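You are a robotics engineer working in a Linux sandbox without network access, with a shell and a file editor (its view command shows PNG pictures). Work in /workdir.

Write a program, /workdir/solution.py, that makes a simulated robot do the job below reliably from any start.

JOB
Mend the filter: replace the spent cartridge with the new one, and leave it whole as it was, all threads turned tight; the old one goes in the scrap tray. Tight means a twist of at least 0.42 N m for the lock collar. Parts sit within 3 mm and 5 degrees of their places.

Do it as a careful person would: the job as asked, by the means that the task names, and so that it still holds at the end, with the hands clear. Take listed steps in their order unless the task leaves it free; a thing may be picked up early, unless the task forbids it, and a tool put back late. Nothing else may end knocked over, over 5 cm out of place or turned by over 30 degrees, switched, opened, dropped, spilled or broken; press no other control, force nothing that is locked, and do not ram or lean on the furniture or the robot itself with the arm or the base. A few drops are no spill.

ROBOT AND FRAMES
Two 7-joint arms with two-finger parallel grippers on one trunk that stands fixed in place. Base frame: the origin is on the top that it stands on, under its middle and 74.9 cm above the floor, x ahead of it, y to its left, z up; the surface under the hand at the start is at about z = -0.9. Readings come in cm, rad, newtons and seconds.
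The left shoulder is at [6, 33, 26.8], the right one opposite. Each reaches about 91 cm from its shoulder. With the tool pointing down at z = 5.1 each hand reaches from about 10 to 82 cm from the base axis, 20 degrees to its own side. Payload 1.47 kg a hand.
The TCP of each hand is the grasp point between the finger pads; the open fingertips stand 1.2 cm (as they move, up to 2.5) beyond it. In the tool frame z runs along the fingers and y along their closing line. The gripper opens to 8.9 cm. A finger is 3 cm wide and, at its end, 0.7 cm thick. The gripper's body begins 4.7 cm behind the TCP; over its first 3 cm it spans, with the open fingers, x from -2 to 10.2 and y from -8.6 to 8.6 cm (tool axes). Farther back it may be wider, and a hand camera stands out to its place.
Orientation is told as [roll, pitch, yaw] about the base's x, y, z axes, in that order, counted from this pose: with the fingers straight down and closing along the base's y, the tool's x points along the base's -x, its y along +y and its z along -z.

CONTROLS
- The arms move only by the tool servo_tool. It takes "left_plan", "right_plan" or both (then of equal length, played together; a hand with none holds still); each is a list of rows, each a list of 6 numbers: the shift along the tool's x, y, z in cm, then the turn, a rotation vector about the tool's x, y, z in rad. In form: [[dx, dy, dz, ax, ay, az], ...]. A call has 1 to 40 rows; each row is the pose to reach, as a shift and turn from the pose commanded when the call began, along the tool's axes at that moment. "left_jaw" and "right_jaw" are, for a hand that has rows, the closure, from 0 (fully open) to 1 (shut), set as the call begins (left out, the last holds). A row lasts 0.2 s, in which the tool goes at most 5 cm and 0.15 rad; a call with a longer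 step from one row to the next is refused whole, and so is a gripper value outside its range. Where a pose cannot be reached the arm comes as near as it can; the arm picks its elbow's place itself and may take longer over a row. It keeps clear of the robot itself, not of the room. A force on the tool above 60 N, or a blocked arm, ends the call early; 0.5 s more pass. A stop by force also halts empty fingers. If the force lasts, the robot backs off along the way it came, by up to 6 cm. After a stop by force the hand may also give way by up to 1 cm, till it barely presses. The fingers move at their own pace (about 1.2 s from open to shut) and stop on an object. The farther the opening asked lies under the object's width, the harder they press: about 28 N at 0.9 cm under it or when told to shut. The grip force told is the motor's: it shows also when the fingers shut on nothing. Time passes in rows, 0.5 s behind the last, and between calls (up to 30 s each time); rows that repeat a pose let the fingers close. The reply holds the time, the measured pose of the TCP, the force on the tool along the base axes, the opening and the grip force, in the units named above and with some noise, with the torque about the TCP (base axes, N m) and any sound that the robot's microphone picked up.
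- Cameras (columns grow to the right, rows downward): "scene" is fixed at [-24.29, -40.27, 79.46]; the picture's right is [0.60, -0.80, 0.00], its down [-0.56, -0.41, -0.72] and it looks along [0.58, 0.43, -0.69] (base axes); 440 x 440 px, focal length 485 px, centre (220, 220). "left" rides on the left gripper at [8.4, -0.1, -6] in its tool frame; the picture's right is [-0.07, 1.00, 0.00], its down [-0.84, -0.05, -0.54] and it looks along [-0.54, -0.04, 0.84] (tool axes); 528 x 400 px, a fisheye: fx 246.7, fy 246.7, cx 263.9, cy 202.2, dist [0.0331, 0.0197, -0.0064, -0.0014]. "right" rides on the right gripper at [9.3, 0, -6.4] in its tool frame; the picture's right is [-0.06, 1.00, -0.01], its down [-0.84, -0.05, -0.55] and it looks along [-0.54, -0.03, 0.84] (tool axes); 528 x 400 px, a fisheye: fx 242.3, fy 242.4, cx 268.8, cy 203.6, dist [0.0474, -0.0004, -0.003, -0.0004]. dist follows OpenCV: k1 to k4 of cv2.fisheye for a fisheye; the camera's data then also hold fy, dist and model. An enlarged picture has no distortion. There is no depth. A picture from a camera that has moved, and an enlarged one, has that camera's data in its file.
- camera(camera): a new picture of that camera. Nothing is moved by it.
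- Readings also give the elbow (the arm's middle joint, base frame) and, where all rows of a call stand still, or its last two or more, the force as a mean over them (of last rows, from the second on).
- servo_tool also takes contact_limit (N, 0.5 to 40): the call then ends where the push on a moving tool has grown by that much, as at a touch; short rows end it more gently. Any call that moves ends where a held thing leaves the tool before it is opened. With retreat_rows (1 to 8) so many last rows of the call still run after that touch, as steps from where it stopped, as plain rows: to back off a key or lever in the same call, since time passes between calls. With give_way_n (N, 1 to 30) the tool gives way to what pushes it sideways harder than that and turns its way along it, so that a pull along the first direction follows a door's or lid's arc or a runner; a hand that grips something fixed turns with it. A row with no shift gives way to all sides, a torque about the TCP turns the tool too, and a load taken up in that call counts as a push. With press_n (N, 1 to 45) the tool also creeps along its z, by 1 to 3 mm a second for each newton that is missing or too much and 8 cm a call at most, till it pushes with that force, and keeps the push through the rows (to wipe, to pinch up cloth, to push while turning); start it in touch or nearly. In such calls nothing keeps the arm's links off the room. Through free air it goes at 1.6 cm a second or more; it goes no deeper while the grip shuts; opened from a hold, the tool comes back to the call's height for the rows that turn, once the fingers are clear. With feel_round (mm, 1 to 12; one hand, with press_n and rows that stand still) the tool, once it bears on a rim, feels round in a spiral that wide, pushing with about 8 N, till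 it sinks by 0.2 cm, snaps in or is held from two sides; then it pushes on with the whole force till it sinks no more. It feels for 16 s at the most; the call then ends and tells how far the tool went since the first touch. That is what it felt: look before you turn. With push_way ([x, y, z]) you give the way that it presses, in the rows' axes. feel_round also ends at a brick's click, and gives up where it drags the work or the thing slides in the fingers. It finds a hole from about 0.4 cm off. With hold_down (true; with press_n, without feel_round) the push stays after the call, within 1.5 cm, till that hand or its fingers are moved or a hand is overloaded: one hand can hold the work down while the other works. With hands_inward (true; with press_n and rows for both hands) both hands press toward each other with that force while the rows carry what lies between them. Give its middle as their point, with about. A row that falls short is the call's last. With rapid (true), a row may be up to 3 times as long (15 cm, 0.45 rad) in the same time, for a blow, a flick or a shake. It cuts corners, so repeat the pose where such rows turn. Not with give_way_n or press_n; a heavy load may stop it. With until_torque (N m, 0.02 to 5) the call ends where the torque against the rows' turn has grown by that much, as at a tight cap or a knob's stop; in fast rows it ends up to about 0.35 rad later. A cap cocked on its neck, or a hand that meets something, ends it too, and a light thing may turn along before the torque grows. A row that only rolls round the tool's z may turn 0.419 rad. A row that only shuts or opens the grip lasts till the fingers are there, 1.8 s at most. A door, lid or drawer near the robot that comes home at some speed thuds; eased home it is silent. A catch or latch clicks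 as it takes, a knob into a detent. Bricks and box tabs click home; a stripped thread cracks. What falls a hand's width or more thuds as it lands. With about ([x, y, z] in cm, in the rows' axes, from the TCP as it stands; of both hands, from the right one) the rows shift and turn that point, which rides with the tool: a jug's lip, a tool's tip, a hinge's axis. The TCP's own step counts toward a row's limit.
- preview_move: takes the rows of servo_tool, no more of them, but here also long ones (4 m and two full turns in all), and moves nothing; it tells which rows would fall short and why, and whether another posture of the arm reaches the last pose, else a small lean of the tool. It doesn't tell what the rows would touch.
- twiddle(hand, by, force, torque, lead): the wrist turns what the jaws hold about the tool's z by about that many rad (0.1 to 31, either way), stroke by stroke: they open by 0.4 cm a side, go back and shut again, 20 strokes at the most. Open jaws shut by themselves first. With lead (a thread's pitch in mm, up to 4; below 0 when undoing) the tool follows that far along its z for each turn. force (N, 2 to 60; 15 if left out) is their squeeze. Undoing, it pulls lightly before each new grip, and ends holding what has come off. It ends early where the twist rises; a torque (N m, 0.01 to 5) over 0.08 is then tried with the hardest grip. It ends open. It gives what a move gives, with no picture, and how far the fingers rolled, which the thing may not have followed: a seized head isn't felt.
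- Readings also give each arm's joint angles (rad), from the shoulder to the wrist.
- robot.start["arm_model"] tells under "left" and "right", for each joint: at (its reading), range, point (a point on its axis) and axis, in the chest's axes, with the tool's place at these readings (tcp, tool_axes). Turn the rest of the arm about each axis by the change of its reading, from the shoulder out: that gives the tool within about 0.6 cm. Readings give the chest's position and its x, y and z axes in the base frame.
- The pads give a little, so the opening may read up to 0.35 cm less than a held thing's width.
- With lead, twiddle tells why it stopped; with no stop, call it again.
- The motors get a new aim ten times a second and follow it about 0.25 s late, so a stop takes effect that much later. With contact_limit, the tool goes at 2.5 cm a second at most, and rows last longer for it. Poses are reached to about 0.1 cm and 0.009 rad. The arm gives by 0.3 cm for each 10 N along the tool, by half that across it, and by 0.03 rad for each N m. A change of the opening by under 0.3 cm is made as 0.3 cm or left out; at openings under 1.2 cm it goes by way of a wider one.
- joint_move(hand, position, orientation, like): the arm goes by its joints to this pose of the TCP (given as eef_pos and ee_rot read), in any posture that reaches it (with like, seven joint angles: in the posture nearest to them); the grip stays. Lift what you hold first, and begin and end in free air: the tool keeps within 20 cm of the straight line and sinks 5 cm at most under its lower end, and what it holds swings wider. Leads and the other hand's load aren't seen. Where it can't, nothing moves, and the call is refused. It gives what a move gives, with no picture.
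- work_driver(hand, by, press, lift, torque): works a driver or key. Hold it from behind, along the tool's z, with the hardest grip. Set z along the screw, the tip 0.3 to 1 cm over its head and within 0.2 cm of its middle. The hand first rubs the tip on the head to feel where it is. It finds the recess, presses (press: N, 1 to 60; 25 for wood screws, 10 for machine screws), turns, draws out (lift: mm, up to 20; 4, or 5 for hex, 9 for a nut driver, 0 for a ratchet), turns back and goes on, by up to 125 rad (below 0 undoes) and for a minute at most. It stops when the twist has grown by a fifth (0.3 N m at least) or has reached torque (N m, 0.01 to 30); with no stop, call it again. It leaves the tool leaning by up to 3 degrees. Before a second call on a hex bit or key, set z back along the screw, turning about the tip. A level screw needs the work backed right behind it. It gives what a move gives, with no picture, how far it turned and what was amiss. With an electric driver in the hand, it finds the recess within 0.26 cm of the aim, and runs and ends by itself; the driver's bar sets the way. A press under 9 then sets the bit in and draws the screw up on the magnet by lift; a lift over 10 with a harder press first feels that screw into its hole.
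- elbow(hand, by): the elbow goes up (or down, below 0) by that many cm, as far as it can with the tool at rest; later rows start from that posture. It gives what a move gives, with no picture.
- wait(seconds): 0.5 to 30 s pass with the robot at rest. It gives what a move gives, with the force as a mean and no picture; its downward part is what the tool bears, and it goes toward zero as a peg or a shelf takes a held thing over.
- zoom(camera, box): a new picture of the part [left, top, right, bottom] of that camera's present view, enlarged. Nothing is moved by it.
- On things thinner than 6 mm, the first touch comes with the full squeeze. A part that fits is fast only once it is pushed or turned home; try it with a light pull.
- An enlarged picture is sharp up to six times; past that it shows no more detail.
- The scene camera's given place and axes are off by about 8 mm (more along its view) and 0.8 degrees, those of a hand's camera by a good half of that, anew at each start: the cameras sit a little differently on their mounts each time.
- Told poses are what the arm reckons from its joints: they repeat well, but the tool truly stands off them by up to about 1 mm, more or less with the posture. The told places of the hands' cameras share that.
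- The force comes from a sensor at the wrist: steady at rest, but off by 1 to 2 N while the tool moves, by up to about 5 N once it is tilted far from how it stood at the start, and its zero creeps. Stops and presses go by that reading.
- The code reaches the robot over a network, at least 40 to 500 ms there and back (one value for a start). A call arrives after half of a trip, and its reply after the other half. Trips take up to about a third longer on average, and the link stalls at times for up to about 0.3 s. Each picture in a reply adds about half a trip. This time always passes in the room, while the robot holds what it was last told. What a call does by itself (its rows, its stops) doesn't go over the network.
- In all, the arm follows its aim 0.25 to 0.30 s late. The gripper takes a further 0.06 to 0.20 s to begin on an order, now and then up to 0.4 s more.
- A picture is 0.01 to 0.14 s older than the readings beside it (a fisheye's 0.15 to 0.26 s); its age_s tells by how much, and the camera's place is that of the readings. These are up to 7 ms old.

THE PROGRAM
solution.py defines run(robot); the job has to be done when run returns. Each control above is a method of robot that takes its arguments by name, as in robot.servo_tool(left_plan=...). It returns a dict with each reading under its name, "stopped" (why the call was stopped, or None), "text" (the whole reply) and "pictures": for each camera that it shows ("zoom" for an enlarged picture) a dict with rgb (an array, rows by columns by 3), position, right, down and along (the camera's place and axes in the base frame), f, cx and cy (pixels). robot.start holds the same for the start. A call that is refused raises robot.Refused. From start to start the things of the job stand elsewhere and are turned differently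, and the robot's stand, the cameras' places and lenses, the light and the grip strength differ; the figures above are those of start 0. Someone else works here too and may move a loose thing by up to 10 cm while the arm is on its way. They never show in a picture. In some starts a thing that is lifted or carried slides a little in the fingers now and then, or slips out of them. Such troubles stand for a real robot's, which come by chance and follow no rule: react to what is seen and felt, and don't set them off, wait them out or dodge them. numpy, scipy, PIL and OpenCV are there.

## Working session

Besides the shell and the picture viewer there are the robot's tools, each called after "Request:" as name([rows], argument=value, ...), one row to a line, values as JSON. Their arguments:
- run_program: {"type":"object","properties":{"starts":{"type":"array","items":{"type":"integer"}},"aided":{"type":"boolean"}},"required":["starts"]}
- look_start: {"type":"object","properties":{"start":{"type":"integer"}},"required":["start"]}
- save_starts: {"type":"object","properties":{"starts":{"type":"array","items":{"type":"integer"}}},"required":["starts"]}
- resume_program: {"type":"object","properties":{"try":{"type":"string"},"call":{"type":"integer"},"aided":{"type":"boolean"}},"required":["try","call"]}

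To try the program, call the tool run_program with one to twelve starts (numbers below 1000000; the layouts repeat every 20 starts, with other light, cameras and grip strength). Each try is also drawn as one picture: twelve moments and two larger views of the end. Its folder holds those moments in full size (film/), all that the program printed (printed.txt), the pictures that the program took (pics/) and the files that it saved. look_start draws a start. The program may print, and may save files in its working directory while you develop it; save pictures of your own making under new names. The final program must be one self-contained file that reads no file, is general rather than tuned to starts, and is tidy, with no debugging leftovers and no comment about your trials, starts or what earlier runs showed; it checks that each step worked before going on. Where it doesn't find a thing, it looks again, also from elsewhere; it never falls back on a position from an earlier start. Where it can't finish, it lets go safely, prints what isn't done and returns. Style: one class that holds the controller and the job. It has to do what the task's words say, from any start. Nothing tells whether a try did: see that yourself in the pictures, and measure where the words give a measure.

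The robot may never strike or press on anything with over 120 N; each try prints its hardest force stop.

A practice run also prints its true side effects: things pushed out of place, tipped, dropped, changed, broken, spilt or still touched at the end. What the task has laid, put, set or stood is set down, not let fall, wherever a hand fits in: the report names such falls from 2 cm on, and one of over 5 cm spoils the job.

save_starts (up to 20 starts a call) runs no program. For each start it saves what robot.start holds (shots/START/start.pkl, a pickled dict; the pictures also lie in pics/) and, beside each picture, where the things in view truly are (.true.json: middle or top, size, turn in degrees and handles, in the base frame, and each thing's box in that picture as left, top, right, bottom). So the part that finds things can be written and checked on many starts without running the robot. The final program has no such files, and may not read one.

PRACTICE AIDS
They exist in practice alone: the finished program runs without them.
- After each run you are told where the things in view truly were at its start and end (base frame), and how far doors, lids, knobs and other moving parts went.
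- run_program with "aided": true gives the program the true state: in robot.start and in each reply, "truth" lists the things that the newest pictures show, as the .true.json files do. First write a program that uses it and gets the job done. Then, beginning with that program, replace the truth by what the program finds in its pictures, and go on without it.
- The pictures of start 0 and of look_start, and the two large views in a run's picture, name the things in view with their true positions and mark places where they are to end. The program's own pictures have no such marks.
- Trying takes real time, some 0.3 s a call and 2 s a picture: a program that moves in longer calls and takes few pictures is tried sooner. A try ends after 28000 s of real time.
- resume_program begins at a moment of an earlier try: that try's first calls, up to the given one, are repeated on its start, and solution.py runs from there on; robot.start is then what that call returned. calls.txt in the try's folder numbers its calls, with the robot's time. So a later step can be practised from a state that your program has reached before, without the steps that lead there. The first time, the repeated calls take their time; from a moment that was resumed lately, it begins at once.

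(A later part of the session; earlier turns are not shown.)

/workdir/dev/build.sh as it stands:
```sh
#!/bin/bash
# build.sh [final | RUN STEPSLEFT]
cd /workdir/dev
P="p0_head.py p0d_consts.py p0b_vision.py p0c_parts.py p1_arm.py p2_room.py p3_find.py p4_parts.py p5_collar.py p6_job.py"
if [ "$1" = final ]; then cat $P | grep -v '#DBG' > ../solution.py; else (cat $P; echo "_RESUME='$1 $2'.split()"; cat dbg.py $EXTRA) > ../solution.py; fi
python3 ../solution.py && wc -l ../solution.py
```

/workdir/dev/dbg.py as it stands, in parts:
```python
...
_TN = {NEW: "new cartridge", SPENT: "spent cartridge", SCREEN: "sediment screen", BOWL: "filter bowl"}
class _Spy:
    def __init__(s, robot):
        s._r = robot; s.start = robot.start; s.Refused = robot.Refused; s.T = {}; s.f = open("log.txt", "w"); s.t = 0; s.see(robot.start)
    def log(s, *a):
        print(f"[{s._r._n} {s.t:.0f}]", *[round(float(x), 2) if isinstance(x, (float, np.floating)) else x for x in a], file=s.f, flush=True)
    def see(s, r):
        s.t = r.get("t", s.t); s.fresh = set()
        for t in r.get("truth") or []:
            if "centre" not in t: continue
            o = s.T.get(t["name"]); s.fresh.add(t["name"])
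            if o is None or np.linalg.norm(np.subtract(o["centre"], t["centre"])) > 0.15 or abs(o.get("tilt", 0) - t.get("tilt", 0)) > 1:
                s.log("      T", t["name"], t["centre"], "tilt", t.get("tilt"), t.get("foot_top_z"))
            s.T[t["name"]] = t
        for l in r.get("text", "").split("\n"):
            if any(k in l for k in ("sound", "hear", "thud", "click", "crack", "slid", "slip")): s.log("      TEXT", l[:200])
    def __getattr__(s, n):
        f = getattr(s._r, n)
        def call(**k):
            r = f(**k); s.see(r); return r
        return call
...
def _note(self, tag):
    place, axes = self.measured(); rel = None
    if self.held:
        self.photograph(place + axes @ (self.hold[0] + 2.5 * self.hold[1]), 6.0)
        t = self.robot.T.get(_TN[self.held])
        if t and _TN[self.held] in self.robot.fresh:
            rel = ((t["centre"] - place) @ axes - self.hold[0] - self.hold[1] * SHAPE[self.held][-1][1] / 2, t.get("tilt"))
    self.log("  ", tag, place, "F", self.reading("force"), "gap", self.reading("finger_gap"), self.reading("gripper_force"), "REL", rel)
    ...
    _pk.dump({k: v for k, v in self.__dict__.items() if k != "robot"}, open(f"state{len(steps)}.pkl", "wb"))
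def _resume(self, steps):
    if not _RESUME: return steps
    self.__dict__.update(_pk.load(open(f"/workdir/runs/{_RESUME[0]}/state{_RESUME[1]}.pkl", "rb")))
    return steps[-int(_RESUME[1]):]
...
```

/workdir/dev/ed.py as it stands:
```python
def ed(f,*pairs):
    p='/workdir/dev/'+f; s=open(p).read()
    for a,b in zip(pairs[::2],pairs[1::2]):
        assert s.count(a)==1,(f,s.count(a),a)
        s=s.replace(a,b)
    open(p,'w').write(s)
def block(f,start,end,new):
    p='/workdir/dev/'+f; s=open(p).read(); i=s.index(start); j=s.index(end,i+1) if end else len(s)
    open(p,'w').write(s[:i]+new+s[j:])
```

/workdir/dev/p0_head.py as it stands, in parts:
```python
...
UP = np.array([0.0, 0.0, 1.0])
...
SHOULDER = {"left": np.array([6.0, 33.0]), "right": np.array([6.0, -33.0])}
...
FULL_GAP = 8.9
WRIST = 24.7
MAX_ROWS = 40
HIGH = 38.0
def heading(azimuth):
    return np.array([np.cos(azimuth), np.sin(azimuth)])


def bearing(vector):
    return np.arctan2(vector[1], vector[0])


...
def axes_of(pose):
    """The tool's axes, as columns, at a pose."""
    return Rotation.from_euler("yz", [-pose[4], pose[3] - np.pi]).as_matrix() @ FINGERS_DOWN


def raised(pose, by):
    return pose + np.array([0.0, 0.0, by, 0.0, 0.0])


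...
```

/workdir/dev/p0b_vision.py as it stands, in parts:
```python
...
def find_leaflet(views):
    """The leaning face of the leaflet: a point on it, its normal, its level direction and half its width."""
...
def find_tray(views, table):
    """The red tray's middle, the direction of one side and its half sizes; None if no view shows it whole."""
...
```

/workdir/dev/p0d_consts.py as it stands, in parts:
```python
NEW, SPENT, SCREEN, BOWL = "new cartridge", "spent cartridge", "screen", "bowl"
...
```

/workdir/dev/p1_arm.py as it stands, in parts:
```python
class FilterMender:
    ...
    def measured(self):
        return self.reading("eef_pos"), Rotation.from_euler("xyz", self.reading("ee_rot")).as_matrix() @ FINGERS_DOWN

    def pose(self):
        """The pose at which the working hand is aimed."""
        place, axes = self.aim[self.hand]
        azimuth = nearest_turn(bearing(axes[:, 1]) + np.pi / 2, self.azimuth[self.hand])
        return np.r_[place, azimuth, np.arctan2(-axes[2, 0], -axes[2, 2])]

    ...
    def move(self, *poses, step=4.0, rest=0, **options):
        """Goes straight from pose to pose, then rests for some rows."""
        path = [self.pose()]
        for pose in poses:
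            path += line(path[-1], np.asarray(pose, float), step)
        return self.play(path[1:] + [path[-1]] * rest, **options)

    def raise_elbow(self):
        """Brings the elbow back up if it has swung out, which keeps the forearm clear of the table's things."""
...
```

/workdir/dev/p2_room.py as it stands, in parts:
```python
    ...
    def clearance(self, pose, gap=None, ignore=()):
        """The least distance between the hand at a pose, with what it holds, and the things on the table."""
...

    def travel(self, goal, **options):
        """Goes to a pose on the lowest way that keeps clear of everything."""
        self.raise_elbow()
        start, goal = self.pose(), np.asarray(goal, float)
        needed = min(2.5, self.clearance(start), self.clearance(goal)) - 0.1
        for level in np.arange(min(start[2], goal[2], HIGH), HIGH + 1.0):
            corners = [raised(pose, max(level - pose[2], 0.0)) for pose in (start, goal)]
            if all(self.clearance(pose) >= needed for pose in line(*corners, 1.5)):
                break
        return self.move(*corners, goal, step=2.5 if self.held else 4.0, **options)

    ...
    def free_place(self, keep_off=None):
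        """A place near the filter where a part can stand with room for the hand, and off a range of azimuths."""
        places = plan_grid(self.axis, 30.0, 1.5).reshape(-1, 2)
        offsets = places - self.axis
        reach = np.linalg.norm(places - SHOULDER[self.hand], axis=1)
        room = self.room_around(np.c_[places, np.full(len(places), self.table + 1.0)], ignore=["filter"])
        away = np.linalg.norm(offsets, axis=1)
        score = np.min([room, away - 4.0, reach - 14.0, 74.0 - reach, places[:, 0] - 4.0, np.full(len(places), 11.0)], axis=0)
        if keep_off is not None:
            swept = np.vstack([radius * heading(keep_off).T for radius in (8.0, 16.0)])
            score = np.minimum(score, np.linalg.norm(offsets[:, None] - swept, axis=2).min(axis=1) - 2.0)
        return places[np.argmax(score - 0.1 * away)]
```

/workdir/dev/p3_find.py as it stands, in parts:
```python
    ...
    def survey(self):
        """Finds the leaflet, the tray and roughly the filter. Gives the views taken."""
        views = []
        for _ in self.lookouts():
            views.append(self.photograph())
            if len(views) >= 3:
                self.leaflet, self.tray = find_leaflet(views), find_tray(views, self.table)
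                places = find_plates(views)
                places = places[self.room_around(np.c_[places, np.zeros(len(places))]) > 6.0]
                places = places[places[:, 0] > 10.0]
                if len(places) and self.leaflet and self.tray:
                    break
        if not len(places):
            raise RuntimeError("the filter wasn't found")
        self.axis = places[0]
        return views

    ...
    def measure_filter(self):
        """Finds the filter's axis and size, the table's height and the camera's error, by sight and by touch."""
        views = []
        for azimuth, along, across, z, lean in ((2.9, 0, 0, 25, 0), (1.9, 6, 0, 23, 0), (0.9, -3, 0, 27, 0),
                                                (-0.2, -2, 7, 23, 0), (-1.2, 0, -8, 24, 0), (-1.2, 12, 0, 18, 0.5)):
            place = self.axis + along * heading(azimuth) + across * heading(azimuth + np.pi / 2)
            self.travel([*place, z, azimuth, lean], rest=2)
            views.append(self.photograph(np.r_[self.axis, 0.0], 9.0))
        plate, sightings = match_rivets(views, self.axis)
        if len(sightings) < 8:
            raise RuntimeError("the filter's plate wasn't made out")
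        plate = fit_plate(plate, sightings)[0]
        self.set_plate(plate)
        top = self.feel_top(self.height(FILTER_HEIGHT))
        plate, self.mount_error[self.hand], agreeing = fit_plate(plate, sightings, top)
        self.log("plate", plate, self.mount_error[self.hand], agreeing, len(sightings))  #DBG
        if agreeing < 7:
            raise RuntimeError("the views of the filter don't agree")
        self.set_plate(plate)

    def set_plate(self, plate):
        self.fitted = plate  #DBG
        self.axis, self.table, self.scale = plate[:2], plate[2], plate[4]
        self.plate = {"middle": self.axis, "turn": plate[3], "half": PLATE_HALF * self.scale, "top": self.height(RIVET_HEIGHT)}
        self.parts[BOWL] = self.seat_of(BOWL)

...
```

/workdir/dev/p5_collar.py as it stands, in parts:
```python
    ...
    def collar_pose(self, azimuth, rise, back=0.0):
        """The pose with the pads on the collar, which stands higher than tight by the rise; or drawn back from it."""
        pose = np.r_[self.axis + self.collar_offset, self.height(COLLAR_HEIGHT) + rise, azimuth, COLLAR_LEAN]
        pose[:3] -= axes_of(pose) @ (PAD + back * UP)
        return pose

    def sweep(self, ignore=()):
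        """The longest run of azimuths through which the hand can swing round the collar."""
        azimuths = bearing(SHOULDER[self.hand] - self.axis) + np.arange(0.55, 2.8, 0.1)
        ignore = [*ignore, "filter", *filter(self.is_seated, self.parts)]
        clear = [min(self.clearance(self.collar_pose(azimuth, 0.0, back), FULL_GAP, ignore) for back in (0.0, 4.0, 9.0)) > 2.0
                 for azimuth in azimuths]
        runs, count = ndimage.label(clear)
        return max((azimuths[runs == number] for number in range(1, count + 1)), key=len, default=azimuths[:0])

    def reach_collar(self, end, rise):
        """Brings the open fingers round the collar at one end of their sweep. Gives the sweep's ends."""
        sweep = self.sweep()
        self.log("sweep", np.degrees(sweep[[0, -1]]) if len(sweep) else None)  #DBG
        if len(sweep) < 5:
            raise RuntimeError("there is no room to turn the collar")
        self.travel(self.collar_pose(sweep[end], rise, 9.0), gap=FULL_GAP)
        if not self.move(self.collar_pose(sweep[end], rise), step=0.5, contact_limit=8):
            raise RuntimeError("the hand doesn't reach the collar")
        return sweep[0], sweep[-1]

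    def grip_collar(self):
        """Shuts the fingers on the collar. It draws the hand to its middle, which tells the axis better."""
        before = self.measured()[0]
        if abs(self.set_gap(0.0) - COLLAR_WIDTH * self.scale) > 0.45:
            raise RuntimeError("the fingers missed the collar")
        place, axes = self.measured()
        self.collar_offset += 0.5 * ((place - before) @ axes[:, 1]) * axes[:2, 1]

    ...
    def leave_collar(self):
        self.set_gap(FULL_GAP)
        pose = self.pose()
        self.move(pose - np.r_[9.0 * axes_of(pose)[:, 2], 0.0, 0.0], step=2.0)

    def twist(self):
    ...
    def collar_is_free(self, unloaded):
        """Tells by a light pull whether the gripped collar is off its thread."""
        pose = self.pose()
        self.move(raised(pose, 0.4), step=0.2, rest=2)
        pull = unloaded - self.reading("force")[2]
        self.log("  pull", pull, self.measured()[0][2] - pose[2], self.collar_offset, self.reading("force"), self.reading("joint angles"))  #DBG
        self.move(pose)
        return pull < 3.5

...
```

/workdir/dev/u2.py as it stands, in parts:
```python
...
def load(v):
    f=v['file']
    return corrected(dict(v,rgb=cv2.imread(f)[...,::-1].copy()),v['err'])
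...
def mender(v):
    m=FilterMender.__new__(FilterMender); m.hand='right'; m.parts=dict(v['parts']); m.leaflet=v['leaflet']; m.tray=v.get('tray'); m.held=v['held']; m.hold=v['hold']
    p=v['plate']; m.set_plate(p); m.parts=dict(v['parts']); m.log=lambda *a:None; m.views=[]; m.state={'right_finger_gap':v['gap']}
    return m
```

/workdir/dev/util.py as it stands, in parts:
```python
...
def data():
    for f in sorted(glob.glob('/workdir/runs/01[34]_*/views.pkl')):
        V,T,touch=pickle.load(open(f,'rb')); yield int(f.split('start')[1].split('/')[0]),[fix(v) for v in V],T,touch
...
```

```bash
cd /workdir; cat > dev/sum.py <<'E'
import sys,glob,re,numpy as np
def nums(s): return [float(x) for x in re.findall(r'-?\d+\.?\d*(?:e-?\d+)?',s)]
for d in sorted(glob.glob(f'/workdir/runs/{sys.argv[1]}*'),key=lambda d:int(d.split('start')[1])):
    L=open(d+'/log.txt').read().split('\n'); out=[]; rel=0; fits=[]; tops=[]; pulls=[]
    for l in L:
        b=l.split(']',1)[-1].strip(); n=l.split(' ')[0][1:]
        if b.startswith('sweep'): out.append(b)
        if b.startswith('short') and 'TOUCH' not in b and not any('pressed' in x for x in L[L.index(l)+1:L.index(l)+2]): out.append(f'\n     {n} '+b[:230])
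        if 'REL (' in b:
            r=nums(b.split('REL')[1])
            if max(abs(x) for x in r[:3])>0.3 or r[3]>2: out.append(f'\n     {n} {b.split()[0]} REL {r}')
        if b.startswith('tight'): out.append(b.split('[')[0])
        if b.startswith('top'): tops.append(nums(b)[0])
        if b.startswith('pull'): pulls.append(nums(b)[0])
        if b.startswith('fit'): fits.append(nums(b)[1])
        if b.startswith(('TEXT','LOST','Traceback','!')): out.append(f'\n     {n} '+b[:200])
    print(d.split('/')[-1],'elb',sum('elbow' in l for l in L),'pull',len(pulls),min(pulls[:-1],default=0),pulls[-1:],'tops',tops,'fits',fits[3:],*out)
E
python3 dev/sum.py 017; grep -A12 "stroke" runs/017_start50/log.txt | tail -12; grep -h -B6 " tight " runs/017_start4[1369]/log.txt | cut -c1-80 | awk '{printf "%s ", $4} /tight/{print ""}'; grep -h elbow runs/017_start41/log.txt | head -5
```

```text
017_start41 elb 3 pull 23 8.7 [0.5] tops [-0.03, -0.01, -0.0] fits [0.3, 0.3, 0.24, 0.43, 0.3] 
     34 gripped REL [0.16, 0.04, -4.07, 0.0] 
     36 lifted REL [0.15, 0.05, -4.08, 0.0] 
     38 carry REL [0.12, 0.02, -3.98, 0.0] 
     40 carried REL [0.17, 0.03, -3.97, 0.0] 
     42 lowered REL [0.16, 0.09, -4.08, 0.0] sweep [-85.24 -45.14] 
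     192 gripped REL [0.08, 0.04, -4.73, 0.0] 
     194 lifted REL [0.0, 0.01, -4.71, 0.0] 
     196 carry REL [0.03, 0.0, -4.7, 0.0] 
     198 carried REL [0.03, 0.0, -4.73, 0.0] 
     200 lowered REL [-0.02, 0.03, -4.68, 0.0] 
     210 gripped REL [-0.0, 0.11, -1.38, 0.0] 
     212 lifted REL [0.02, 0.02, -1.37, 0.0] 
     214 carry REL [0.0, 0.02, -1.37, 1.0] 
     216 carried REL [-0.07, 0.03, -1.42, 0.0] 
     218 lowered REL [-0.04, 0.01, -1.44, 0.0] 
     227 gripped REL [0.02, 0.02, -4.05, 0.0] 
     229 lifted REL [0.05, 0.03, -4.02, 0.0] 
     231 carry REL [0.07, -0.04, -4.04, 0.0] 
     233 carried REL [0.01, 0.05, -4.08, 0.0] 
     235 carry REL [0.01, 0.05, -4.08, 0.0] 
     237 carried REL [-0.02, 0.03, -4.02, 0.0] 
     239 lowered REL [-0.0, 0.04, -4.05, 0.0] 
     248 gripped REL [0.12, 0.03, -4.07, 0.0] 
     250 lifted REL [0.19, 0.02, -4.08, 0.0] 
     252 carry REL [0.19, 0.01, -3.99, 0.0] 
     254 carried REL [0.1, 0.0, -4.07, 0.0] 
     256 lowered REL [0.11, 0.06, -4.05, 0.0] 
     258 seated REL [0.15, 0.06, -4.02, 0.0] 
     271 gripped REL [0.02, 0.05, -1.37, 0.0] 
     273 lifted REL [0.02, 0.06, -1.32, 0.0] 
     275 carry REL [0.02, -0.02, -1.31, 0.0] 
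     277 carried REL [0.02, -0.02, -1.33, 0.0] 
     279 lowered REL [0.02, 0.02, -1.32, 0.0] 
     281 seated REL [-0.0, 0.03, -1.31, 0.0] 
     294 gripped REL [0.11, 0.02, -4.67, 0.0] 
     296 lifted REL [0.18, -0.04, -4.69, 0.0] 
     298 carry REL [0.19, -0.02, -4.68, 0.0] 
     300 carried REL [0.14, -0.01, -4.68, 0.0] 
     302 lowered REL [0.18, -0.04, -4.72, 0.0] 
     304 seated REL [0.17, 0.03, -4.73, 0.0] sweep [-85.24 -45.14] tight 15.6 0.87 
017_start42 elb 2 pull 0 0 [] tops [] fits []
017_start43 elb 4 pull 11 9.3 [0.7] tops [0.02, 0.02, 0.02] fits [0.34, 0.24, 0.38, 0.28] sweep [-112.28  -20.61] 
     104 gripped REL [-0.07, 0.01, -5.41, 0.0] 
     106 lifted REL [-0.05, -0.01, -5.37, 0.0] 
     108 carry REL [-0.03, -0.05, -5.36, 0.0] 
     110 carried REL [0.01, -0.05, -5.33, 0.0] 
     112 lowered REL [0.02, 0.01, -5.32, 0.0] 
     122 gripped REL [-0.07, 0.01, -1.59, 0.0] 
     124 lifted REL [-0.07, 0.03, -1.58, 0.0] 
     126 carry REL [-0.04, -0.01, -1.59, 0.0] 
     128 carried REL [-0.06, -0.01, -1.65, 1.0] 
     130 lowered REL [-0.02, -0.05, -1.62, 0.0] 
     139 gripped REL [-0.07, 0.01, -4.66, 0.0] 
     141 lifted REL [0.01, 0.0, -4.61, 0.0] 
     143 carry REL [-0.07, 0.05, -4.65, 0.0] 
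     145 carried REL [-0.09, 0.07, -4.65, 0.0] 
     147 carry REL [-0.09, 0.07, -4.65, 0.0] 
     149 carried REL [-0.09, 0.04, -4.66, 0.0] 
     151 lowered REL [-0.07, -0.04, -4.63, 0.0] 
     160 gripped REL [-0.16, 0.01, -4.63, 0.0] 
     162 lifted REL [-0.11, 0.02, -4.68, 0.0] 
     164 carry REL [-0.13, -0.0, -4.64, 1.0] 
     166 carried REL [-0.12, 0.03, -4.64, 0.0] 
     168 lowered REL [-0.11, -0.02, -4.69, 0.0] 
     170 seated REL [-0.14, -0.01, -4.68, 0.0] 
     183 gripped REL [-0.22, 0.01, -1.63, 0.0] 
     185 lifted REL [-0.23, -0.03, -1.58, 0.0] 
     187 carry REL [-0.21, -0.01, -1.66, 0.0] 
     189 carried REL [-0.19, 0.06, -1.61, 0.0] 
     191 lowered REL [-0.25, 0.06, -1.6, 0.0] 
     193 seated REL [-0.24, -0.01, -1.6, 0.0] 
     206 gripped REL [-0.08, 0.01, -5.33, 0.0] 
     208 lifted REL [-0.03, 0.01, -5.36, 0.0] 
     210 carry REL [0.04, 0.02, -5.4, 0.0] 
     212 carried REL [-0.01, -0.0, -5.32, 0.0] 
     214 lowered REL [-0.02, 0.04, -5.36, 0.0] 
     216 seated REL [-0.08, 0.05, -5.37, 0.0] sweep [-112.28    8.04] tight 17.02 0.96 
017_start44 elb 2 pull 0 0 [] tops [] fits [0.28, 0.28] 
     35 gripped REL [-0.17, -0.03, -4.62, 0.0] 
     37 lifted REL [-0.18, 0.01, -4.69, 0.0] 
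     39 carry REL [-0.18, -0.01, -4.7, 0.0] 
     41 carried REL [-0.09, -0.03, -4.69, 0.0] 
     43 lowered REL [-0.13, 0.03, -4.64, 0.0] sweep [-93.91 -76.73]
017_start46 elb 0 pull 10 4.8 [-2.6] tops [-0.02, 0.01, -0.01] fits [0.24, 0.35, 0.24, 0.35, 0.33, 0.33] sweep [-87.18  38.87] 
     91 short [35.59 14.92 11.57  0.68  0.83] [32.74 12.62  8.24  0.68  0.83] None 
     92 short [29.53  9.98 18.69  0.62  0.  ] [32.58 12.35 11.55  0.68  0.83] None 
     97 gripped REL [0.01, -0.05, -4.84, 0.0] 
     99 lifted REL [0.03, -0.06, -4.84, 0.0] 
     101 carry REL [0.1, -0.03, -4.53, 0.0] 
     103 carried REL [0.05, -0.04, -4.62, 0.0] 
     105 lowered REL [0.15, -0.06, -4.66, 0.0] 
     114 gripped REL [0.07, -0.03, -1.47, 1.0] 
     116 lifted REL [-0.07, -0.02, -1.43, 1.0] 
     118 carry REL [0.0, -0.07, -1.41, 1.0] 
     120 carried REL [0.03, -0.04, -1.45, 1.0] 
     122 lowered REL [0.08, -0.04, -1.49, 1.0] 
     131 gripped REL [0.01, -0.02, -4.19, 1.0] 
     133 lifted REL [0.04, -0.01, -4.1, 1.0] 
     135 carry REL [0.07, 0.01, -4.12, 1.0] 
     137 carried REL [-0.0, -0.07, -4.17, 1.0] 
     139 carry REL [-0.0, -0.07, -4.17, 1.0] 
     141 carried REL [0.07, -0.07, -4.15, 1.0] 
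     143 lowered REL [0.04, -0.07, -4.11, 1.0] 
     152 gripped REL [-0.02, 0.0, -4.21, 0.0] 
     154 lifted REL [-0.07, -0.01, -4.22, 0.0] 
     156 carry REL [0.04, -0.02, -4.19, 0.0] 
     158 carried REL [0.01, -0.03, -4.22, 0.0] 
     160 lowered REL [-0.0, 0.01, -4.16, 0.0] 
     162 seated REL [-0.01, 0.01, -4.21, 0.0] 
     175 gripped REL [-0.16, -0.04, -1.41, 0.0] 
     177 lifted REL [-0.13, -0.03, -1.49, 0.0] 
     179 carry REL [-0.16, -0.02, -1.4, 0.0] 
     181 carried REL [-0.16, -0.08, -1.43, 1.0] 
     183 lowered REL [-0.11, -0.1, -1.38, 0.0] 
     185 seated REL [-0.06, -0.05, -1.39, 0.0] 
     198 gripped REL [-0.06, -0.03, -4.91, 0.0] 
     200 lifted REL [-0.04, -0.03, -4.84, 0.0] 
     202 carry REL [-0.06, -0.03, -4.84, 0.0] 
     204 carried REL [-0.05, -0.06, -4.85, 1.0] 
     206 lowered REL [0.01, -0.06, -4.85, 0.0] 
     208 seated REL [-0.01, -0.06, -4.86, 0.0] sweep [-87.18  38.87] 
     216 short [35.59 14.92 11.37  0.68  0.83] [34.28 13.9  18.51  0.67  0.66] None 
     243 short [29.54  8.72  4.57 -1.52  0.83] [29.66  8.91  4.63 -1.38  0.83] stopped in row 18 (right hand): the torque grew by the amount asked; the commanded pose is now the measured one tight 21.8 0.82 
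017_start47 elb 1 pull 21 6.5 [0.7] tops [-0.01, 0.01, 0.0] fits [0.35, 0.35, 0.3, 0.35, 0.24] 
     34 gripped REL [-0.06, -0.03, -4.18, 0.0] 
     36 lifted REL [-0.11, -0.03, -4.19, 0.0] 
     38 carry REL [-0.14, -0.01, -4.21, 0.0] 
     40 carried REL [-0.16, 0.02, -4.2, 0.0] 
     42 lowered REL [-0.06, -0.07, -4.15, 0.0] sweep [-79.48 -22.18] 
     179 gripped REL [-0.03, -0.04, -4.86, 0.0] 
     181 lifted REL [-0.0, -0.0, -4.86, 0.0] 
     183 carry REL [0.01, -0.06, -4.86, 0.0] 
     185 carried REL [-0.01, -0.05, -4.85, 1.0] 
     187 lowered REL [0.0, -0.02, -4.86, 1.0] 
     196 gripped REL [-0.07, -0.02, -1.43, 0.0] 
     198 lifted REL [-0.05, 0.03, -1.49, 0.0] 
     200 carry REL [-0.05, 0.04, -1.49, 1.0] 
     202 carried REL [-0.02, -0.05, -1.49, 0.0] 
     204 lowered REL [-0.06, -0.06, -1.48, 0.0] 
     213 gripped REL [-0.08, -0.05, -4.19, 0.0] 
     215 lifted REL [-0.05, -0.06, -4.18, 0.0] 
     217 carry REL [-0.05, -0.08, -4.24, 0.0] 
     219 carried REL [-0.07, 0.02, -4.24, 0.0] 
     221 carry REL [-0.07, 0.02, -4.24, 0.0] 
     223 carried REL [-0.1, 0.05, -4.17, 0.0] 
     225 lowered REL [-0.07, -0.0, -4.16, 0.0] 
     234 gripped REL [-0.14, -0.04, -4.18, 0.0] 
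     236 lifted REL [-0.09, -0.0, -4.22, 0.0] 
     238 carry REL [-0.05, -0.02, -4.19, 0.0] 
     240 carried REL [-0.14, -0.05, -4.29, 0.0] 
     242 lowered REL [-0.16, 0.03, -4.29, 0.0] 
     245 seated REL [-0.13, -0.06, -4.2, 1.0] 
     258 gripped REL [-0.19, 0.03, -1.48, 0.0] 
     260 lifted REL [-0.2, 0.01, -1.47, 0.0] 
     262 carry REL [-0.12, 0.02, -1.48, 0.0] 
     264 carried REL [-0.18, -0.03, -1.54, 0.0] 
     266 lowered REL [-0.12, 0.0, -1.46, 0.0] 
     268 seated REL [-0.15, -0.03, -1.44, 0.0] 
     281 gripped REL [-0.07, -0.03, -4.88, 0.0] 
     283 lifted REL [-0.09, -0.01, -4.85, 0.0] 
     285 carry REL [-0.07, -0.05, -4.86, 0.0] 
     287 carried REL [-0.07, 0.03, -4.84, 0.0] 
     289 lowered REL [-0.05, 0.02, -4.85, 0.0] 
     291 seated REL [-0.06, -0.01, -4.85, 0.0] sweep [-79.48 -22.18] tight 20.5 0.81 
017_start48 elb 5 pull 14 6.6 [-0.9] tops [0.16, 0.01, -0.01] fits [0.19, 0.2, 0.11, -1.0, 0.11, -1.0, 0.12, -1.0, 0.12, -1.0, 0.4, 0.35, 0.36] 
     33 gripped REL [-0.07, 0.04, -4.33, 0.0] 
     35 lifted REL [-0.02, -0.04, -4.32, 0.0] 
     37 carry REL [-0.09, 0.06, -4.25, 0.0] 
     39 carried REL [-0.05, 0.04, -4.29, 0.0] 
     41 lowered REL [-0.07, -0.07, -4.31, 0.0] sweep [-83.25  -8.77] 
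     137 gripped REL [-0.03, 0.06, -4.92, 0.0] 
     139 lifted REL [-0.04, -0.01, -4.91, 0.0] 
     141 carry REL [0.02, 0.04, -4.97, 0.0] 
     143 carried REL [-0.04, -0.02, -4.98, 1.0] 
     145 lowered REL [0.01, -0.02, -4.9, 1.0] 
     154 gripped REL [-0.04, 0.01, -1.5, 0.0] 
     156 lifted REL [-0.01, -0.05, -1.49, 0.0] 
     158 carry REL [0.0, -0.02, -1.49, 0.0] 
     160 carried REL [0.05, -0.04, -1.45, 0.0] 
     162 lowered REL [0.06, -0.06, -1.49, 1.0] 
     171 gripped REL [-0.07, -0.02, -4.28, 0.0] 
     173 lifted REL [-0.09, 0.02, -4.28, 0.0] 
     175 carry REL [-0.01, -0.01, -4.3, 0.0] 
     177 carried REL [-0.03, 0.06, -4.29, 0.0] 
     179 carry REL [0.03, -0.01, -4.29, 0.0] 
     181 carried REL [-0.08, -0.02, -4.23, 0.0] 
     183 lowered REL [0.02, 0.0, -4.27, 0.0] 
     187 short [16.84 -7.74 12.75  0.72  0.  ] [23.54 32.64 26.04  0.71 -0.  ] None 
     190 short [ 28.  -22.   38.    2.9   0. ] [23.5  32.52 26.44  0.71 -0.  ] None 
     193 short [25.  -5.  38.   3.1  0. ] [23.48 32.44 26.63  0.71 -0.  ] None 
     196 short [25.  12.  38.   3.3  0. ] [23.44 32.31 26.94  0.71 -0.01] None 
     205 gripped REL [0.09, 0.04, -4.33, 0.0] 
     207 lifted REL [0.1, 0.05, -4.23, 1.0] 
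     209 carry REL [0.16, -0.02, -4.28, 1.0] 
     211 carried REL [0.09, 0.0, -4.25, 1.0] 
     213 lowered REL [0.09, -0.02, -4.28, 0.0] 
     215 seated REL [0.1, -0.04, -4.32, 0.0] 
     228 gripped REL [-0.17, -0.08, -1.53, 0.0] 
     230 lifted REL [-0.23, -0.09, -1.49, 0.0] 
     232 carry REL [-0.18, -0.06, -1.48, 0.0] 
     234 carried REL [-0.2, 0.01, -1.54, 0.0] 
     236 lowered REL [-0.13, -0.05, -1.53, 0.0] 
     238 seated REL [-0.15, -0.04, -1.53, 0.0] 
     251 gripped REL [-0.14, -0.06, -4.93, 0.0] 
     253 lifted REL [-0.16, -0.02, -4.97, 0.0] 
     255 carry REL [-0.11, -0.03, -4.92, 0.0] 
     257 carried REL [-0.12, -0.06, -4.93, 0.0] 
     259 lowered REL [-0.09, -0.03, -4.91, 0.0] 
     261 seated REL [-0.11, -0.05, -4.93, 0.0] sweep [-83.25  -8.77] tight 17.24 0.82 
017_start49 elb 30 pull 17 7.1 [0.1] tops [-0.03, 0.0, 0.01] fits [0.35, 0.34, 0.29, 0.43, 0.24] 
     38 gripped REL [0.12, -0.06, -4.53, 0.0] 
     40 lifted REL [0.14, -0.01, -4.57, 0.0] 
     42 carry REL [0.09, -0.04, -4.53, 0.0] 
     44 carried REL [0.11, 0.02, -4.57, 1.0] 
     46 lowered REL [0.06, 0.02, -4.5, 0.0] sweep [-103.59  -34.83] 
     176 gripped REL [0.08, -0.01, -5.3, 0.0] 
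     178 lifted REL [0.05, 0.02, -5.32, 0.0] 
     180 carry REL [0.06, -0.0, -5.34, 0.0] 
     183 carried REL [0.02, 0.03, -5.36, 0.0] 
     185 lowered REL [0.01, -0.02, -5.35, 0.0] 
     195 gripped REL [0.08, 0.04, -1.58, 0.0] 
     197 lifted REL [-0.01, 0.03, -1.56, 0.0] 
     199 carry REL [0.03, 0.02, -1.56, 0.0] 
     202 carried REL [-0.01, 0.0, -1.51, 0.0] 
     204 lowered REL [0.08, -0.0, -1.55, 0.0] 
     214 gripped REL [-0.02, 0.02, -4.55, 0.0] 
     216 lifted REL [0.02, 0.01, -4.59, 0.0] 
     218 carry REL [-0.0, 0.05, -4.58, 0.0] 
     221 carried REL [-0.01, -0.03, -4.56, 0.0] 
     223 carry REL [-0.01, -0.03, -4.56, 0.0] 
     226 carried REL [0.05, -0.0, -4.63, 0.0] 
     228 lowered REL [0.04, 0.03, -4.57, 0.0] 
     237 gripped REL [0.05, -0.02, -4.53, 0.0] 
     239 lifted REL [0.09, -0.04, -4.53, 0.0] 
     241 carry REL [0.06, 0.04, -4.59, 0.0] 
     244 carried REL [0.08, 0.01, -4.58, 0.0] 
     246 lowered REL [0.05, 0.01, -4.53, 0.0] 
     248 seated REL [0.07, -0.01, -4.53, 0.0] 
     261 gripped REL [0.08, -0.03, -1.53, 0.0] 
     263 lifted REL [-0.04, -0.02, -1.48, 0.0] 
     265 carry REL [-0.02, -0.02, -1.52, 0.0] 
     268 carried REL [0.01, -0.01, -1.53, 0.0] 
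     270 lowered REL [-0.05, 0.01, -1.47, 0.0] 
     272 seated REL [0.06, 0.0, -1.53, 0.0] 
     285 gripped REL [0.23, -0.03, -5.33, 0.0] 
     287 lifted REL [0.18, -0.05, -5.32, 0.0] 
     289 carry REL [0.21, -0.03, -5.32, 0.0] 
     291 carried REL [0.14, 0.01, -5.28, 0.0] 
     293 lowered REL [0.21, 0.01, -5.25, 0.0] 
     295 seated REL [0.15, 0.05, -5.25, 0.0] sweep [-103.59  -34.83] tight 19.56 0.84 
017_start50 elb 2 pull 9 9.4 [-0.4] tops [0.01, -0.01, 0.03] fits [0.32, 0.34, 0.24, 0.37, 0.27] 
     35 gripped REL [0.0, -0.04, -4.79, 0.0] 
     37 lifted REL [-0.04, -0.0, -4.74, 0.0] 
     39 carry REL [-0.02, 0.01, -4.76, 0.0] 
     41 carried REL [-0.01, 0.02, -4.7, 0.0] 
     43 lowered REL [-0.06, -0.04, -4.8, 0.0] sweep [-98.61  27.44] 
     108 gripped REL [-0.03, -0.05, -5.5, 0.0] 
     110 lifted REL [-0.1, 0.0, -5.49, 0.0] 
     112 carry REL [-0.1, 0.0, -5.44, 0.0] 
     114 carried REL [-0.0, -0.03, -5.5, 0.0] 
     116 lowered REL [-0.04, -0.04, -5.49, 0.0] 
     125 gripped REL [-0.01, 0.02, -1.63, 0.0] 
     127 lifted REL [0.01, -0.06, -1.58, 0.0] 
     129 carry REL [0.03, 0.02, -1.65, 0.0] 
     131 carried REL [0.0, 0.01, -1.61, 0.0] 
     133 lowered REL [0.05, 0.0, -1.56, 0.0] 
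     142 gripped REL [-0.03, -0.01, -4.69, 0.0] 
     144 lifted REL [-0.09, 0.0, -4.72, 0.0] 
     146 carry REL [-0.09, 0.01, -4.7, 0.0] 
     148 carried REL [-0.02, 0.02, -4.69, 0.0] 
     150 carry REL [-0.02, 0.02, -4.69, 0.0] 
     152 carried REL [-0.1, -0.04, -4.66, 0.0] 
     154 lowered REL [-0.08, -0.0, -4.71, 0.0] 
     163 gripped REL [-0.05, 0.03, -4.79, 0.0] 
     165 lifted REL [-0.08, 0.04, -4.75, 0.0] 
     167 carry REL [0.02, 0.02, -4.73, 0.0] 
     169 carried REL [-0.07, 0.01, -4.72, 0.0] 
     171 lowered REL [-0.07, 0.03, -4.79, 0.0] 
     173 seated REL [-0.08, -0.0, -4.79, 0.0] 
     186 gripped REL [-0.08, 0.01, -1.59, 0.0] 
     188 lifted REL [-0.16, -0.02, -1.59, 0.0] 
     190 carry REL [-0.08, 0.04, -1.62, 0.0] 
     192 carried REL [-0.14, 0.03, -1.59, 0.0] 
     194 lowered REL [-0.15, 0.03, -1.63, 0.0] 
     196 seated REL [-0.14, -0.03, -1.64, 0.0] 
     209 gripped REL [-0.09, 0.02, -5.49, 0.0] 
     211 lifted REL [-0.09, 0.03, -5.47, 0.0] 
     213 carry REL [-0.02, 0.02, -5.51, 0.0] 
     215 carried REL [-0.08, -0.01, -5.49, 0.0] 
     217 lowered REL [-0.09, 0.01, -5.49, 0.0] 
     219 seated REL [-0.06, 0.03, -5.51, 0.0] sweep [-98.61  27.44] tight 18.28 0.92 
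017_start51 elb 1 pull 20 7.7 [1.4] tops [-0.01, 0.01, 0.01] fits [0.29, 0.3, 0.36, 0.24, 0.26] 
     33 gripped REL [0.06, 0.03, -4.62, 0.0] 
     35 lifted REL [0.12, 0.01, -4.58, 0.0] 
     37 carry REL [0.05, -0.0, -4.54, 0.0] 
     39 carried REL [0.09, -0.01, -4.57, 1.0] 
     41 lowered REL [0.04, 0.06, -4.62, 0.0] sweep [-87.67 -30.38] 
     172 gripped REL [0.07, -0.06, -5.27, 0.0] 
     174 lifted REL [-0.01, -0.01, -5.27, 0.0] 
     176 carry REL [0.01, -0.07, -5.29, 0.0] 
     178 carried REL [0.02, 0.0, -5.31, 0.0] 
     180 lowered REL [0.1, -0.02, -5.31, 0.0] 
     189 gripped REL [0.03, 0.04, -1.53, 0.0] 
     191 lifted REL [0.06, -0.08, -1.54, 0.0] 
     193 carry REL [0.07, -0.0, -1.52, 0.0] 
     195 carried REL [-0.03, -0.04, -1.61, 1.0] 
     197 lowered REL [0.04, 0.0, -1.56, 0.0] 
     207 gripped REL [0.11, 0.01, -4.6, 0.0] 
     209 lifted REL [0.12, 0.01, -4.57, 0.0] 
     211 carry REL [0.02, -0.03, -4.6, 0.0] 
     213 carried REL [0.1, 0.01, -4.54, 0.0] 
     215 carry REL [0.1, 0.01, -4.54, 0.0] 
     217 carried REL [0.09, -0.06, -4.49, 0.0] 
     219 lowered REL [0.09, 0.02, -4.49, 0.0] 
     223 short [15.62 12.9  13.93 -0.59  0.  ] [27.19 33.19 22.15 -0.54  0.  ] None 
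     228 gripped REL [0.03, 0.07, -4.62, 0.0] 
     230 lifted REL [0.03, 0.04, -4.51, 0.0] 
     232 carry REL [0.06, -0.04, -4.6, 0.0] 
     234 carried REL [0.09, -0.01, -4.59, 0.0] 
     236 lowered REL [0.07, 0.03, -4.6, 0.0] 
     238 seated REL [0.04, -0.01, -4.59, 0.0] 
     251 gripped REL [0.11, -0.03, -1.62, 0.0] 
     253 lifted REL [0.09, 0.03, -1.56, 0.0] 
     255 carry REL [0.1, -0.02, -1.53, 1.0] 
     257 carried REL [0.08, -0.0, -1.54, 1.0] 
     259 lowered REL [0.08, -0.02, -1.54, 0.0] 
     261 seated REL [0.1, 0.01, -1.54, 0.0] 
     274 gripped REL [0.18, -0.0, -5.32, 0.0] 
     276 lifted REL [0.13, -0.03, -5.34, 0.0] 
     278 carry REL [0.19, 0.04, -5.27, 0.0] 
     280 carried REL [0.17, 0.02, -5.25, 0.0] 
     282 lowered REL [0.2, 0.01, -5.24, 0.0] 
     284 seated REL [0.18, -0.07, -5.25, 0.0] sweep [-87.67 -30.38] tight 19.48 0.85 
[274 515]      17.66 0.01
[275 516]      17.72 -0.04
[276 517]      17.78 -0.0
[277 518]      17.84 0.01
[278 519]      17.9 0.08
[279 520]      17.96 0.01
[280 521]      18.02 0.02
[281 522]      18.08 0.13
[282 523]      18.14 0.01
[283 524]      18.2 0.39
[284 525]      18.22 0.59
[285 526]      18.24 0.66
lock [24.12 [-0.07 [24.12 [24.09 -0.0 1 
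 -0.02 0.31 0.32 0.58 0.68 0.87 15.6 
 [ 0.04 [ [ [ 0.02 1 
 0.38 0.47 0.57 0.71 0.79 0.96 17.02 
 [29.49 -0.0 [ [29.51 [29.53 -0.01 1 
 -0.03 0.4 0.34 0.54 0.53 0.82 21.8 
 [30.69 0.05 [-0.06 [30.65 [30.74 0.01 1 
 -0.04 0.1 0.4 0.54 0.75 0.84 19.56 
[20 35]   elbow 13.84 [ -1.41 -39.21  54.89] [ 0.87 -0.5   0.32  2.45  0.16  1.17  2.29] [0.   0.03 0.03] None
[186 353]   elbow 10.61 [ 10.61 -24.79  55.11] [ 1.58  0.2  -1.11  2.39  1.02  1.27  0.61] [ 0.02  0.07 -0.06] None
[204 385]   elbow -8.77 [  2.8  -45.8   53.48] [ 1.17 -0.62 -0.41  2.81 -0.29  0.93  1.89] [-0.01 -0.01 -0.03] None
```

```bash
cd /workdir; python3 - <<'E'
exec(open('/workdir/dev/ed.py').read())
ed('dbg.py','SHAPE[self.held][-1][1]','SHAPE[self.held][-1][0]',
'''            s.T[t["name"]] = t
''','''            if o is not None and np.linalg.norm(np.subtract(o["centre"], t["centre"])[:2]) > 0.6 and _M and t["name"] not in (_TN.get(_M[0].held), "lock collar"):
                s.log("! MOVED", t["name"], o["centre"], t["centre"], t.get("tilt"), "hand", _M[0].measured()[0])
            s.T[t["name"]] = t
''','class _Spy:','_M = []\nclass _Spy:','''def _resume(self, steps):
''','''def _resume(self, steps):
    _M.append(self)
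''')
ed('p0_head.py','WRIST = 24.7\n','SHOULDER_HEIGHT, ARM_LENGTH = 26.8, 63.5\nWRIST, WRIST_OFFSET = 24.7, 7.6\n')
ed('p2_room.py','''    def travel(''','''    def overreach(self, pose):
        """How far a pose lies beyond the arm's reach; below zero within it."""
        along = axes_of(pose)[:, 2]
        way = pose[:3] - WRIST * along - np.r_[SHOULDER[self.hand], SHOULDER_HEIGHT]
        return np.hypot(way @ along, np.linalg.norm(np.cross(way, along)) - WRIST_OFFSET) - ARM_LENGTH

    def lifted_to(self, pose, level):
        """The pose raised to a level, and drawn toward the shoulder as far as the arm's reach asks."""
        lifted = raised(pose, max(level - pose[2], 0.0))
        excess = self.overreach(lifted) - max(self.overreach(pose), 0.0)
        lifted[:2] += max(excess, 0.0) * heading(bearing(SHOULDER[self.hand] - pose[:2]))
        return lifted

    def travel(''','corners = [raised(pose, max(level - pose[2], 0.0)) for pose in (start, goal)]','corners = [self.lifted_to(pose, level) for pose in (start, goal)]')
block('p5_collar.py','    def sweep','    def grip_collar','''    def sweep(self, ignore=()):
        """The longest run of azimuths through which the hand can swing round the collar."""
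        def clear(azimuth):
            poses = [self.collar_pose(azimuth, rise, back) for rise, back in ((0.0, 0.0), (0.0, 3.0), (11.0, 3.0))]
            return all(self.clearance(pose, FULL_GAP, ignore) > 1.5 and self.overreach(pose) < 0.0 for pose in poses)

        ignore = [*ignore, "filter", *filter(self.is_seated, self.parts)]
        azimuths = bearing(self.axis - SHOULDER[self.hand]) + np.arange(-2.7, 2.75, 0.1)
        runs, count = ndimage.label([clear(azimuth) for azimuth in azimuths])
        return max((azimuths[runs == number][:18] for number in range(1, count + 1)), key=len, default=azimuths[:0])

    def reach_collar(self, end, rise):
        """Brings the open fingers round the collar at one end of their sweep. Gives the sweep's ends."""
        sweep = self.sweep()
        self.log("sweep", np.degrees(sweep[[0, -1]]).round() if len(sweep) else None)  #DBG
        if len(sweep) < 4:
            raise RuntimeError("there is no room to turn the collar")
        if not (self.travel(self.collar_pose(sweep[end], 11.0, 3.0), gap=FULL_GAP) and self.move(
                self.collar_pose(sweep[end], rise, 3.0), self.collar_pose(sweep[end], rise), step=0.5, contact_limit=8)):
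            raise RuntimeError("the hand doesn't reach the collar")
        self.raise_elbow()
        return sweep[0], sweep[-1]

''')
ed('p5_collar.py','''        pose = self.pose()
        self.move(pose - np.r_[9.0 * axes_of(pose)[:, 2], 0.0, 0.0], step=2.0)
''','''        self.move(*(self.collar_pose(self.pose()[3], rise, 3.0) for rise in (1.0, 11.0)), step=2.0)
''','return pull < 3.5','return pull < 3.0')
ed('p3_find.py','np.zeros(len(places))]) > 6.0]','np.zeros(len(places))], ["tray"]) > 6.0]','(-1.2, 12, 0, 18, 0.5)','(-1.2, 12, 0, 20, 0.5)')
E
cat > dev/t6.py <<'E'
exec(open('/workdir/dev/util.py').read()); exec(open('/workdir/dev/u2.py').read())
cal=pickle.load(open('/workdir/dev/cal.pkl','rb'))
for s,V,T,touch in data():
    p,e=cal[s]; n=np.array(T['new cartridge']['centre'][:2])
    m=mender(dict(parts={},leaflet=find_leaflet(V[:3]),tray=find_tray(V[:3],p[2]),held=None,hold=None,plate=p,gap=8.9)); m.set_plate(p)
    m.parts[NEW]=(np.r_[n,p[2]],UP*p[4])
    a,b=m.sweep(),m.sweep([NEW]); f=m.free_place(b); m.parts[NEW]=(np.r_[f,p[2]],UP*p[4]); c=m.sweep()
    print(s,[np.degrees(x[[0,-1]]).round() if len(x) else None for x in (a,b,c)],len(a),len(b),len(c),f)
E
python3 dev/t6.py; dev/build.sh
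```

```text
1022 ../solution.pyTraceback (most recent call last):
  File "/workdir/dev/t6.py", line 7, in <module>
    a,b=m.sweep(),m.sweep([NEW]); f=m.free_place(b); m.parts[NEW]=(np.r_[f,p[2]],UP*p[4]); c=m.sweep()
        ~~~~~~~^^
  File "<string>", line 817, in sweep
  File "<string>", line 812, in clear
  File "<string>", line 805, in collar_pose
AttributeError: 'FilterMender' object has no attribute 'collar_offset'. Did you mean: 'collar_pose'?
```

```bash
cd /workdir; sed -i "s/m.hand='right';/m.hand='right'; m.collar_offset=np.zeros(2);/" dev/u2.py; python3 dev/t6.py; wc -l dev/p*.py
```

```text
20 [array([-35.,  34.]), array([-81.,  17.]), array([-81.,  17.])] 13 18 18 [20.74 10.14]
21 [array([34., 40.]), array([-92., -17.]), array([-92., -17.])] 2 14 14 [13.7  -9.12]
22 [array([-89.,   8.]), array([-89.,   8.]), array([-89.,   8.])] 18 18 18 [30.44 11.08]
23 [array([-118.,  -21.]), array([-118.,  -21.]), array([-118.,  -21.])] 18 18 18 [ 20.37 -11.42]
24 [array([20., 66.]), array([-100.,  -54.]), array([-100.,  -54.])] 9 9 9 [16.56  6.45]
25 [array([-98., -18.]), array([-98., -18.]), array([-98., -18.])] 15 15 15 [16.07  9.58]
26 [array([-93.,   4.]), array([-93.,   4.]), array([-93.,   4.])] 18 18 18 [14.44 10.03]
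27 [None, array([-85.,  12.]), array([-85.,  12.])] 0 18 18 [ 28.05 -22.97]
28 [array([-89.,   8.]), array([-89.,   8.]), array([-89.,   8.])] 18 18 18 [13.79 10.32]
29 [array([137., 194.]), array([-110.,  -12.]), array([-110.,  -12.])] 11 18 18 [15.84 -9.78]
30 [array([ 90., 165.]), array([-105.,   -7.]), array([-105.,   -7.])] 14 18 18 [19.    5.71]
31 [array([-25.,  32.]), array([-94.,   4.]), array([-94.,   4.])] 11 18 18 [15.61 12.91]
32 [array([ 8., 71.]), array([-107.,  -10.]), array([-107.,  -10.])] 12 18 18 [18.61 -7.17]
33 [array([-72.,  25.]), array([-101.,   -4.]), array([-101.,   -4.])] 18 18 18 [16.46 -8.99]
34 [array([-112.,  -15.]), array([-112.,  -15.]), array([-112.,  -15.])] 18 18 18 [41.87  3.7 ]
35 [array([37., 71.]), array([-95.,   2.]), array([-95.,   2.])] 7 18 18 [ 37.34 -36.72]
36 [array([133., 208.]), array([-102.,   -4.]), array([-102.,   -4.])] 14 18 18 [20.08 10.53]
37 [array([-103.,   -5.]), array([-103.,   -5.]), array([-103.,   -5.])] 18 18 18 [15.54  8.36]
38 [array([-31.,  -8.]), array([-88.,  -8.]), array([-88.,  -8.])] 5 15 15 [15.89 14.73]
39 [array([-7., 38.]), array([-93.,   4.]), array([-93.,   4.])] 9 18 18 [32.04 14.31]
   82 dev/p0_head.py
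  166 dev/p0b_vision.py
   91 dev/p0c_parts.py
   27 dev/p0d_consts.py
  110 dev/p1_arm.py
   87 dev/p2_room.py
  119 dev/p3_find.py
  118 dev/p4_parts.py
  105 dev/p5_collar.py
   57 dev/p6_job.py
  962 total
```

```bash
cd /workdir; python3 - <<'E'
exec(open('/workdir/dev/ed.py').read())
ed('p2_room.py','np.min([room, away - 4.0, reach - 14.0, 74.0 - reach, places[:, 0] - 4.0, np.full(len(places), 11.0)], axis=0)','np.min([room, away - 5.0, reach - 15.0, 72.0 - reach, places[:, 0] - 6.0], axis=0).clip(max=9.5)')
E
dev/build.sh
```

```text
1022 ../solution.py
```

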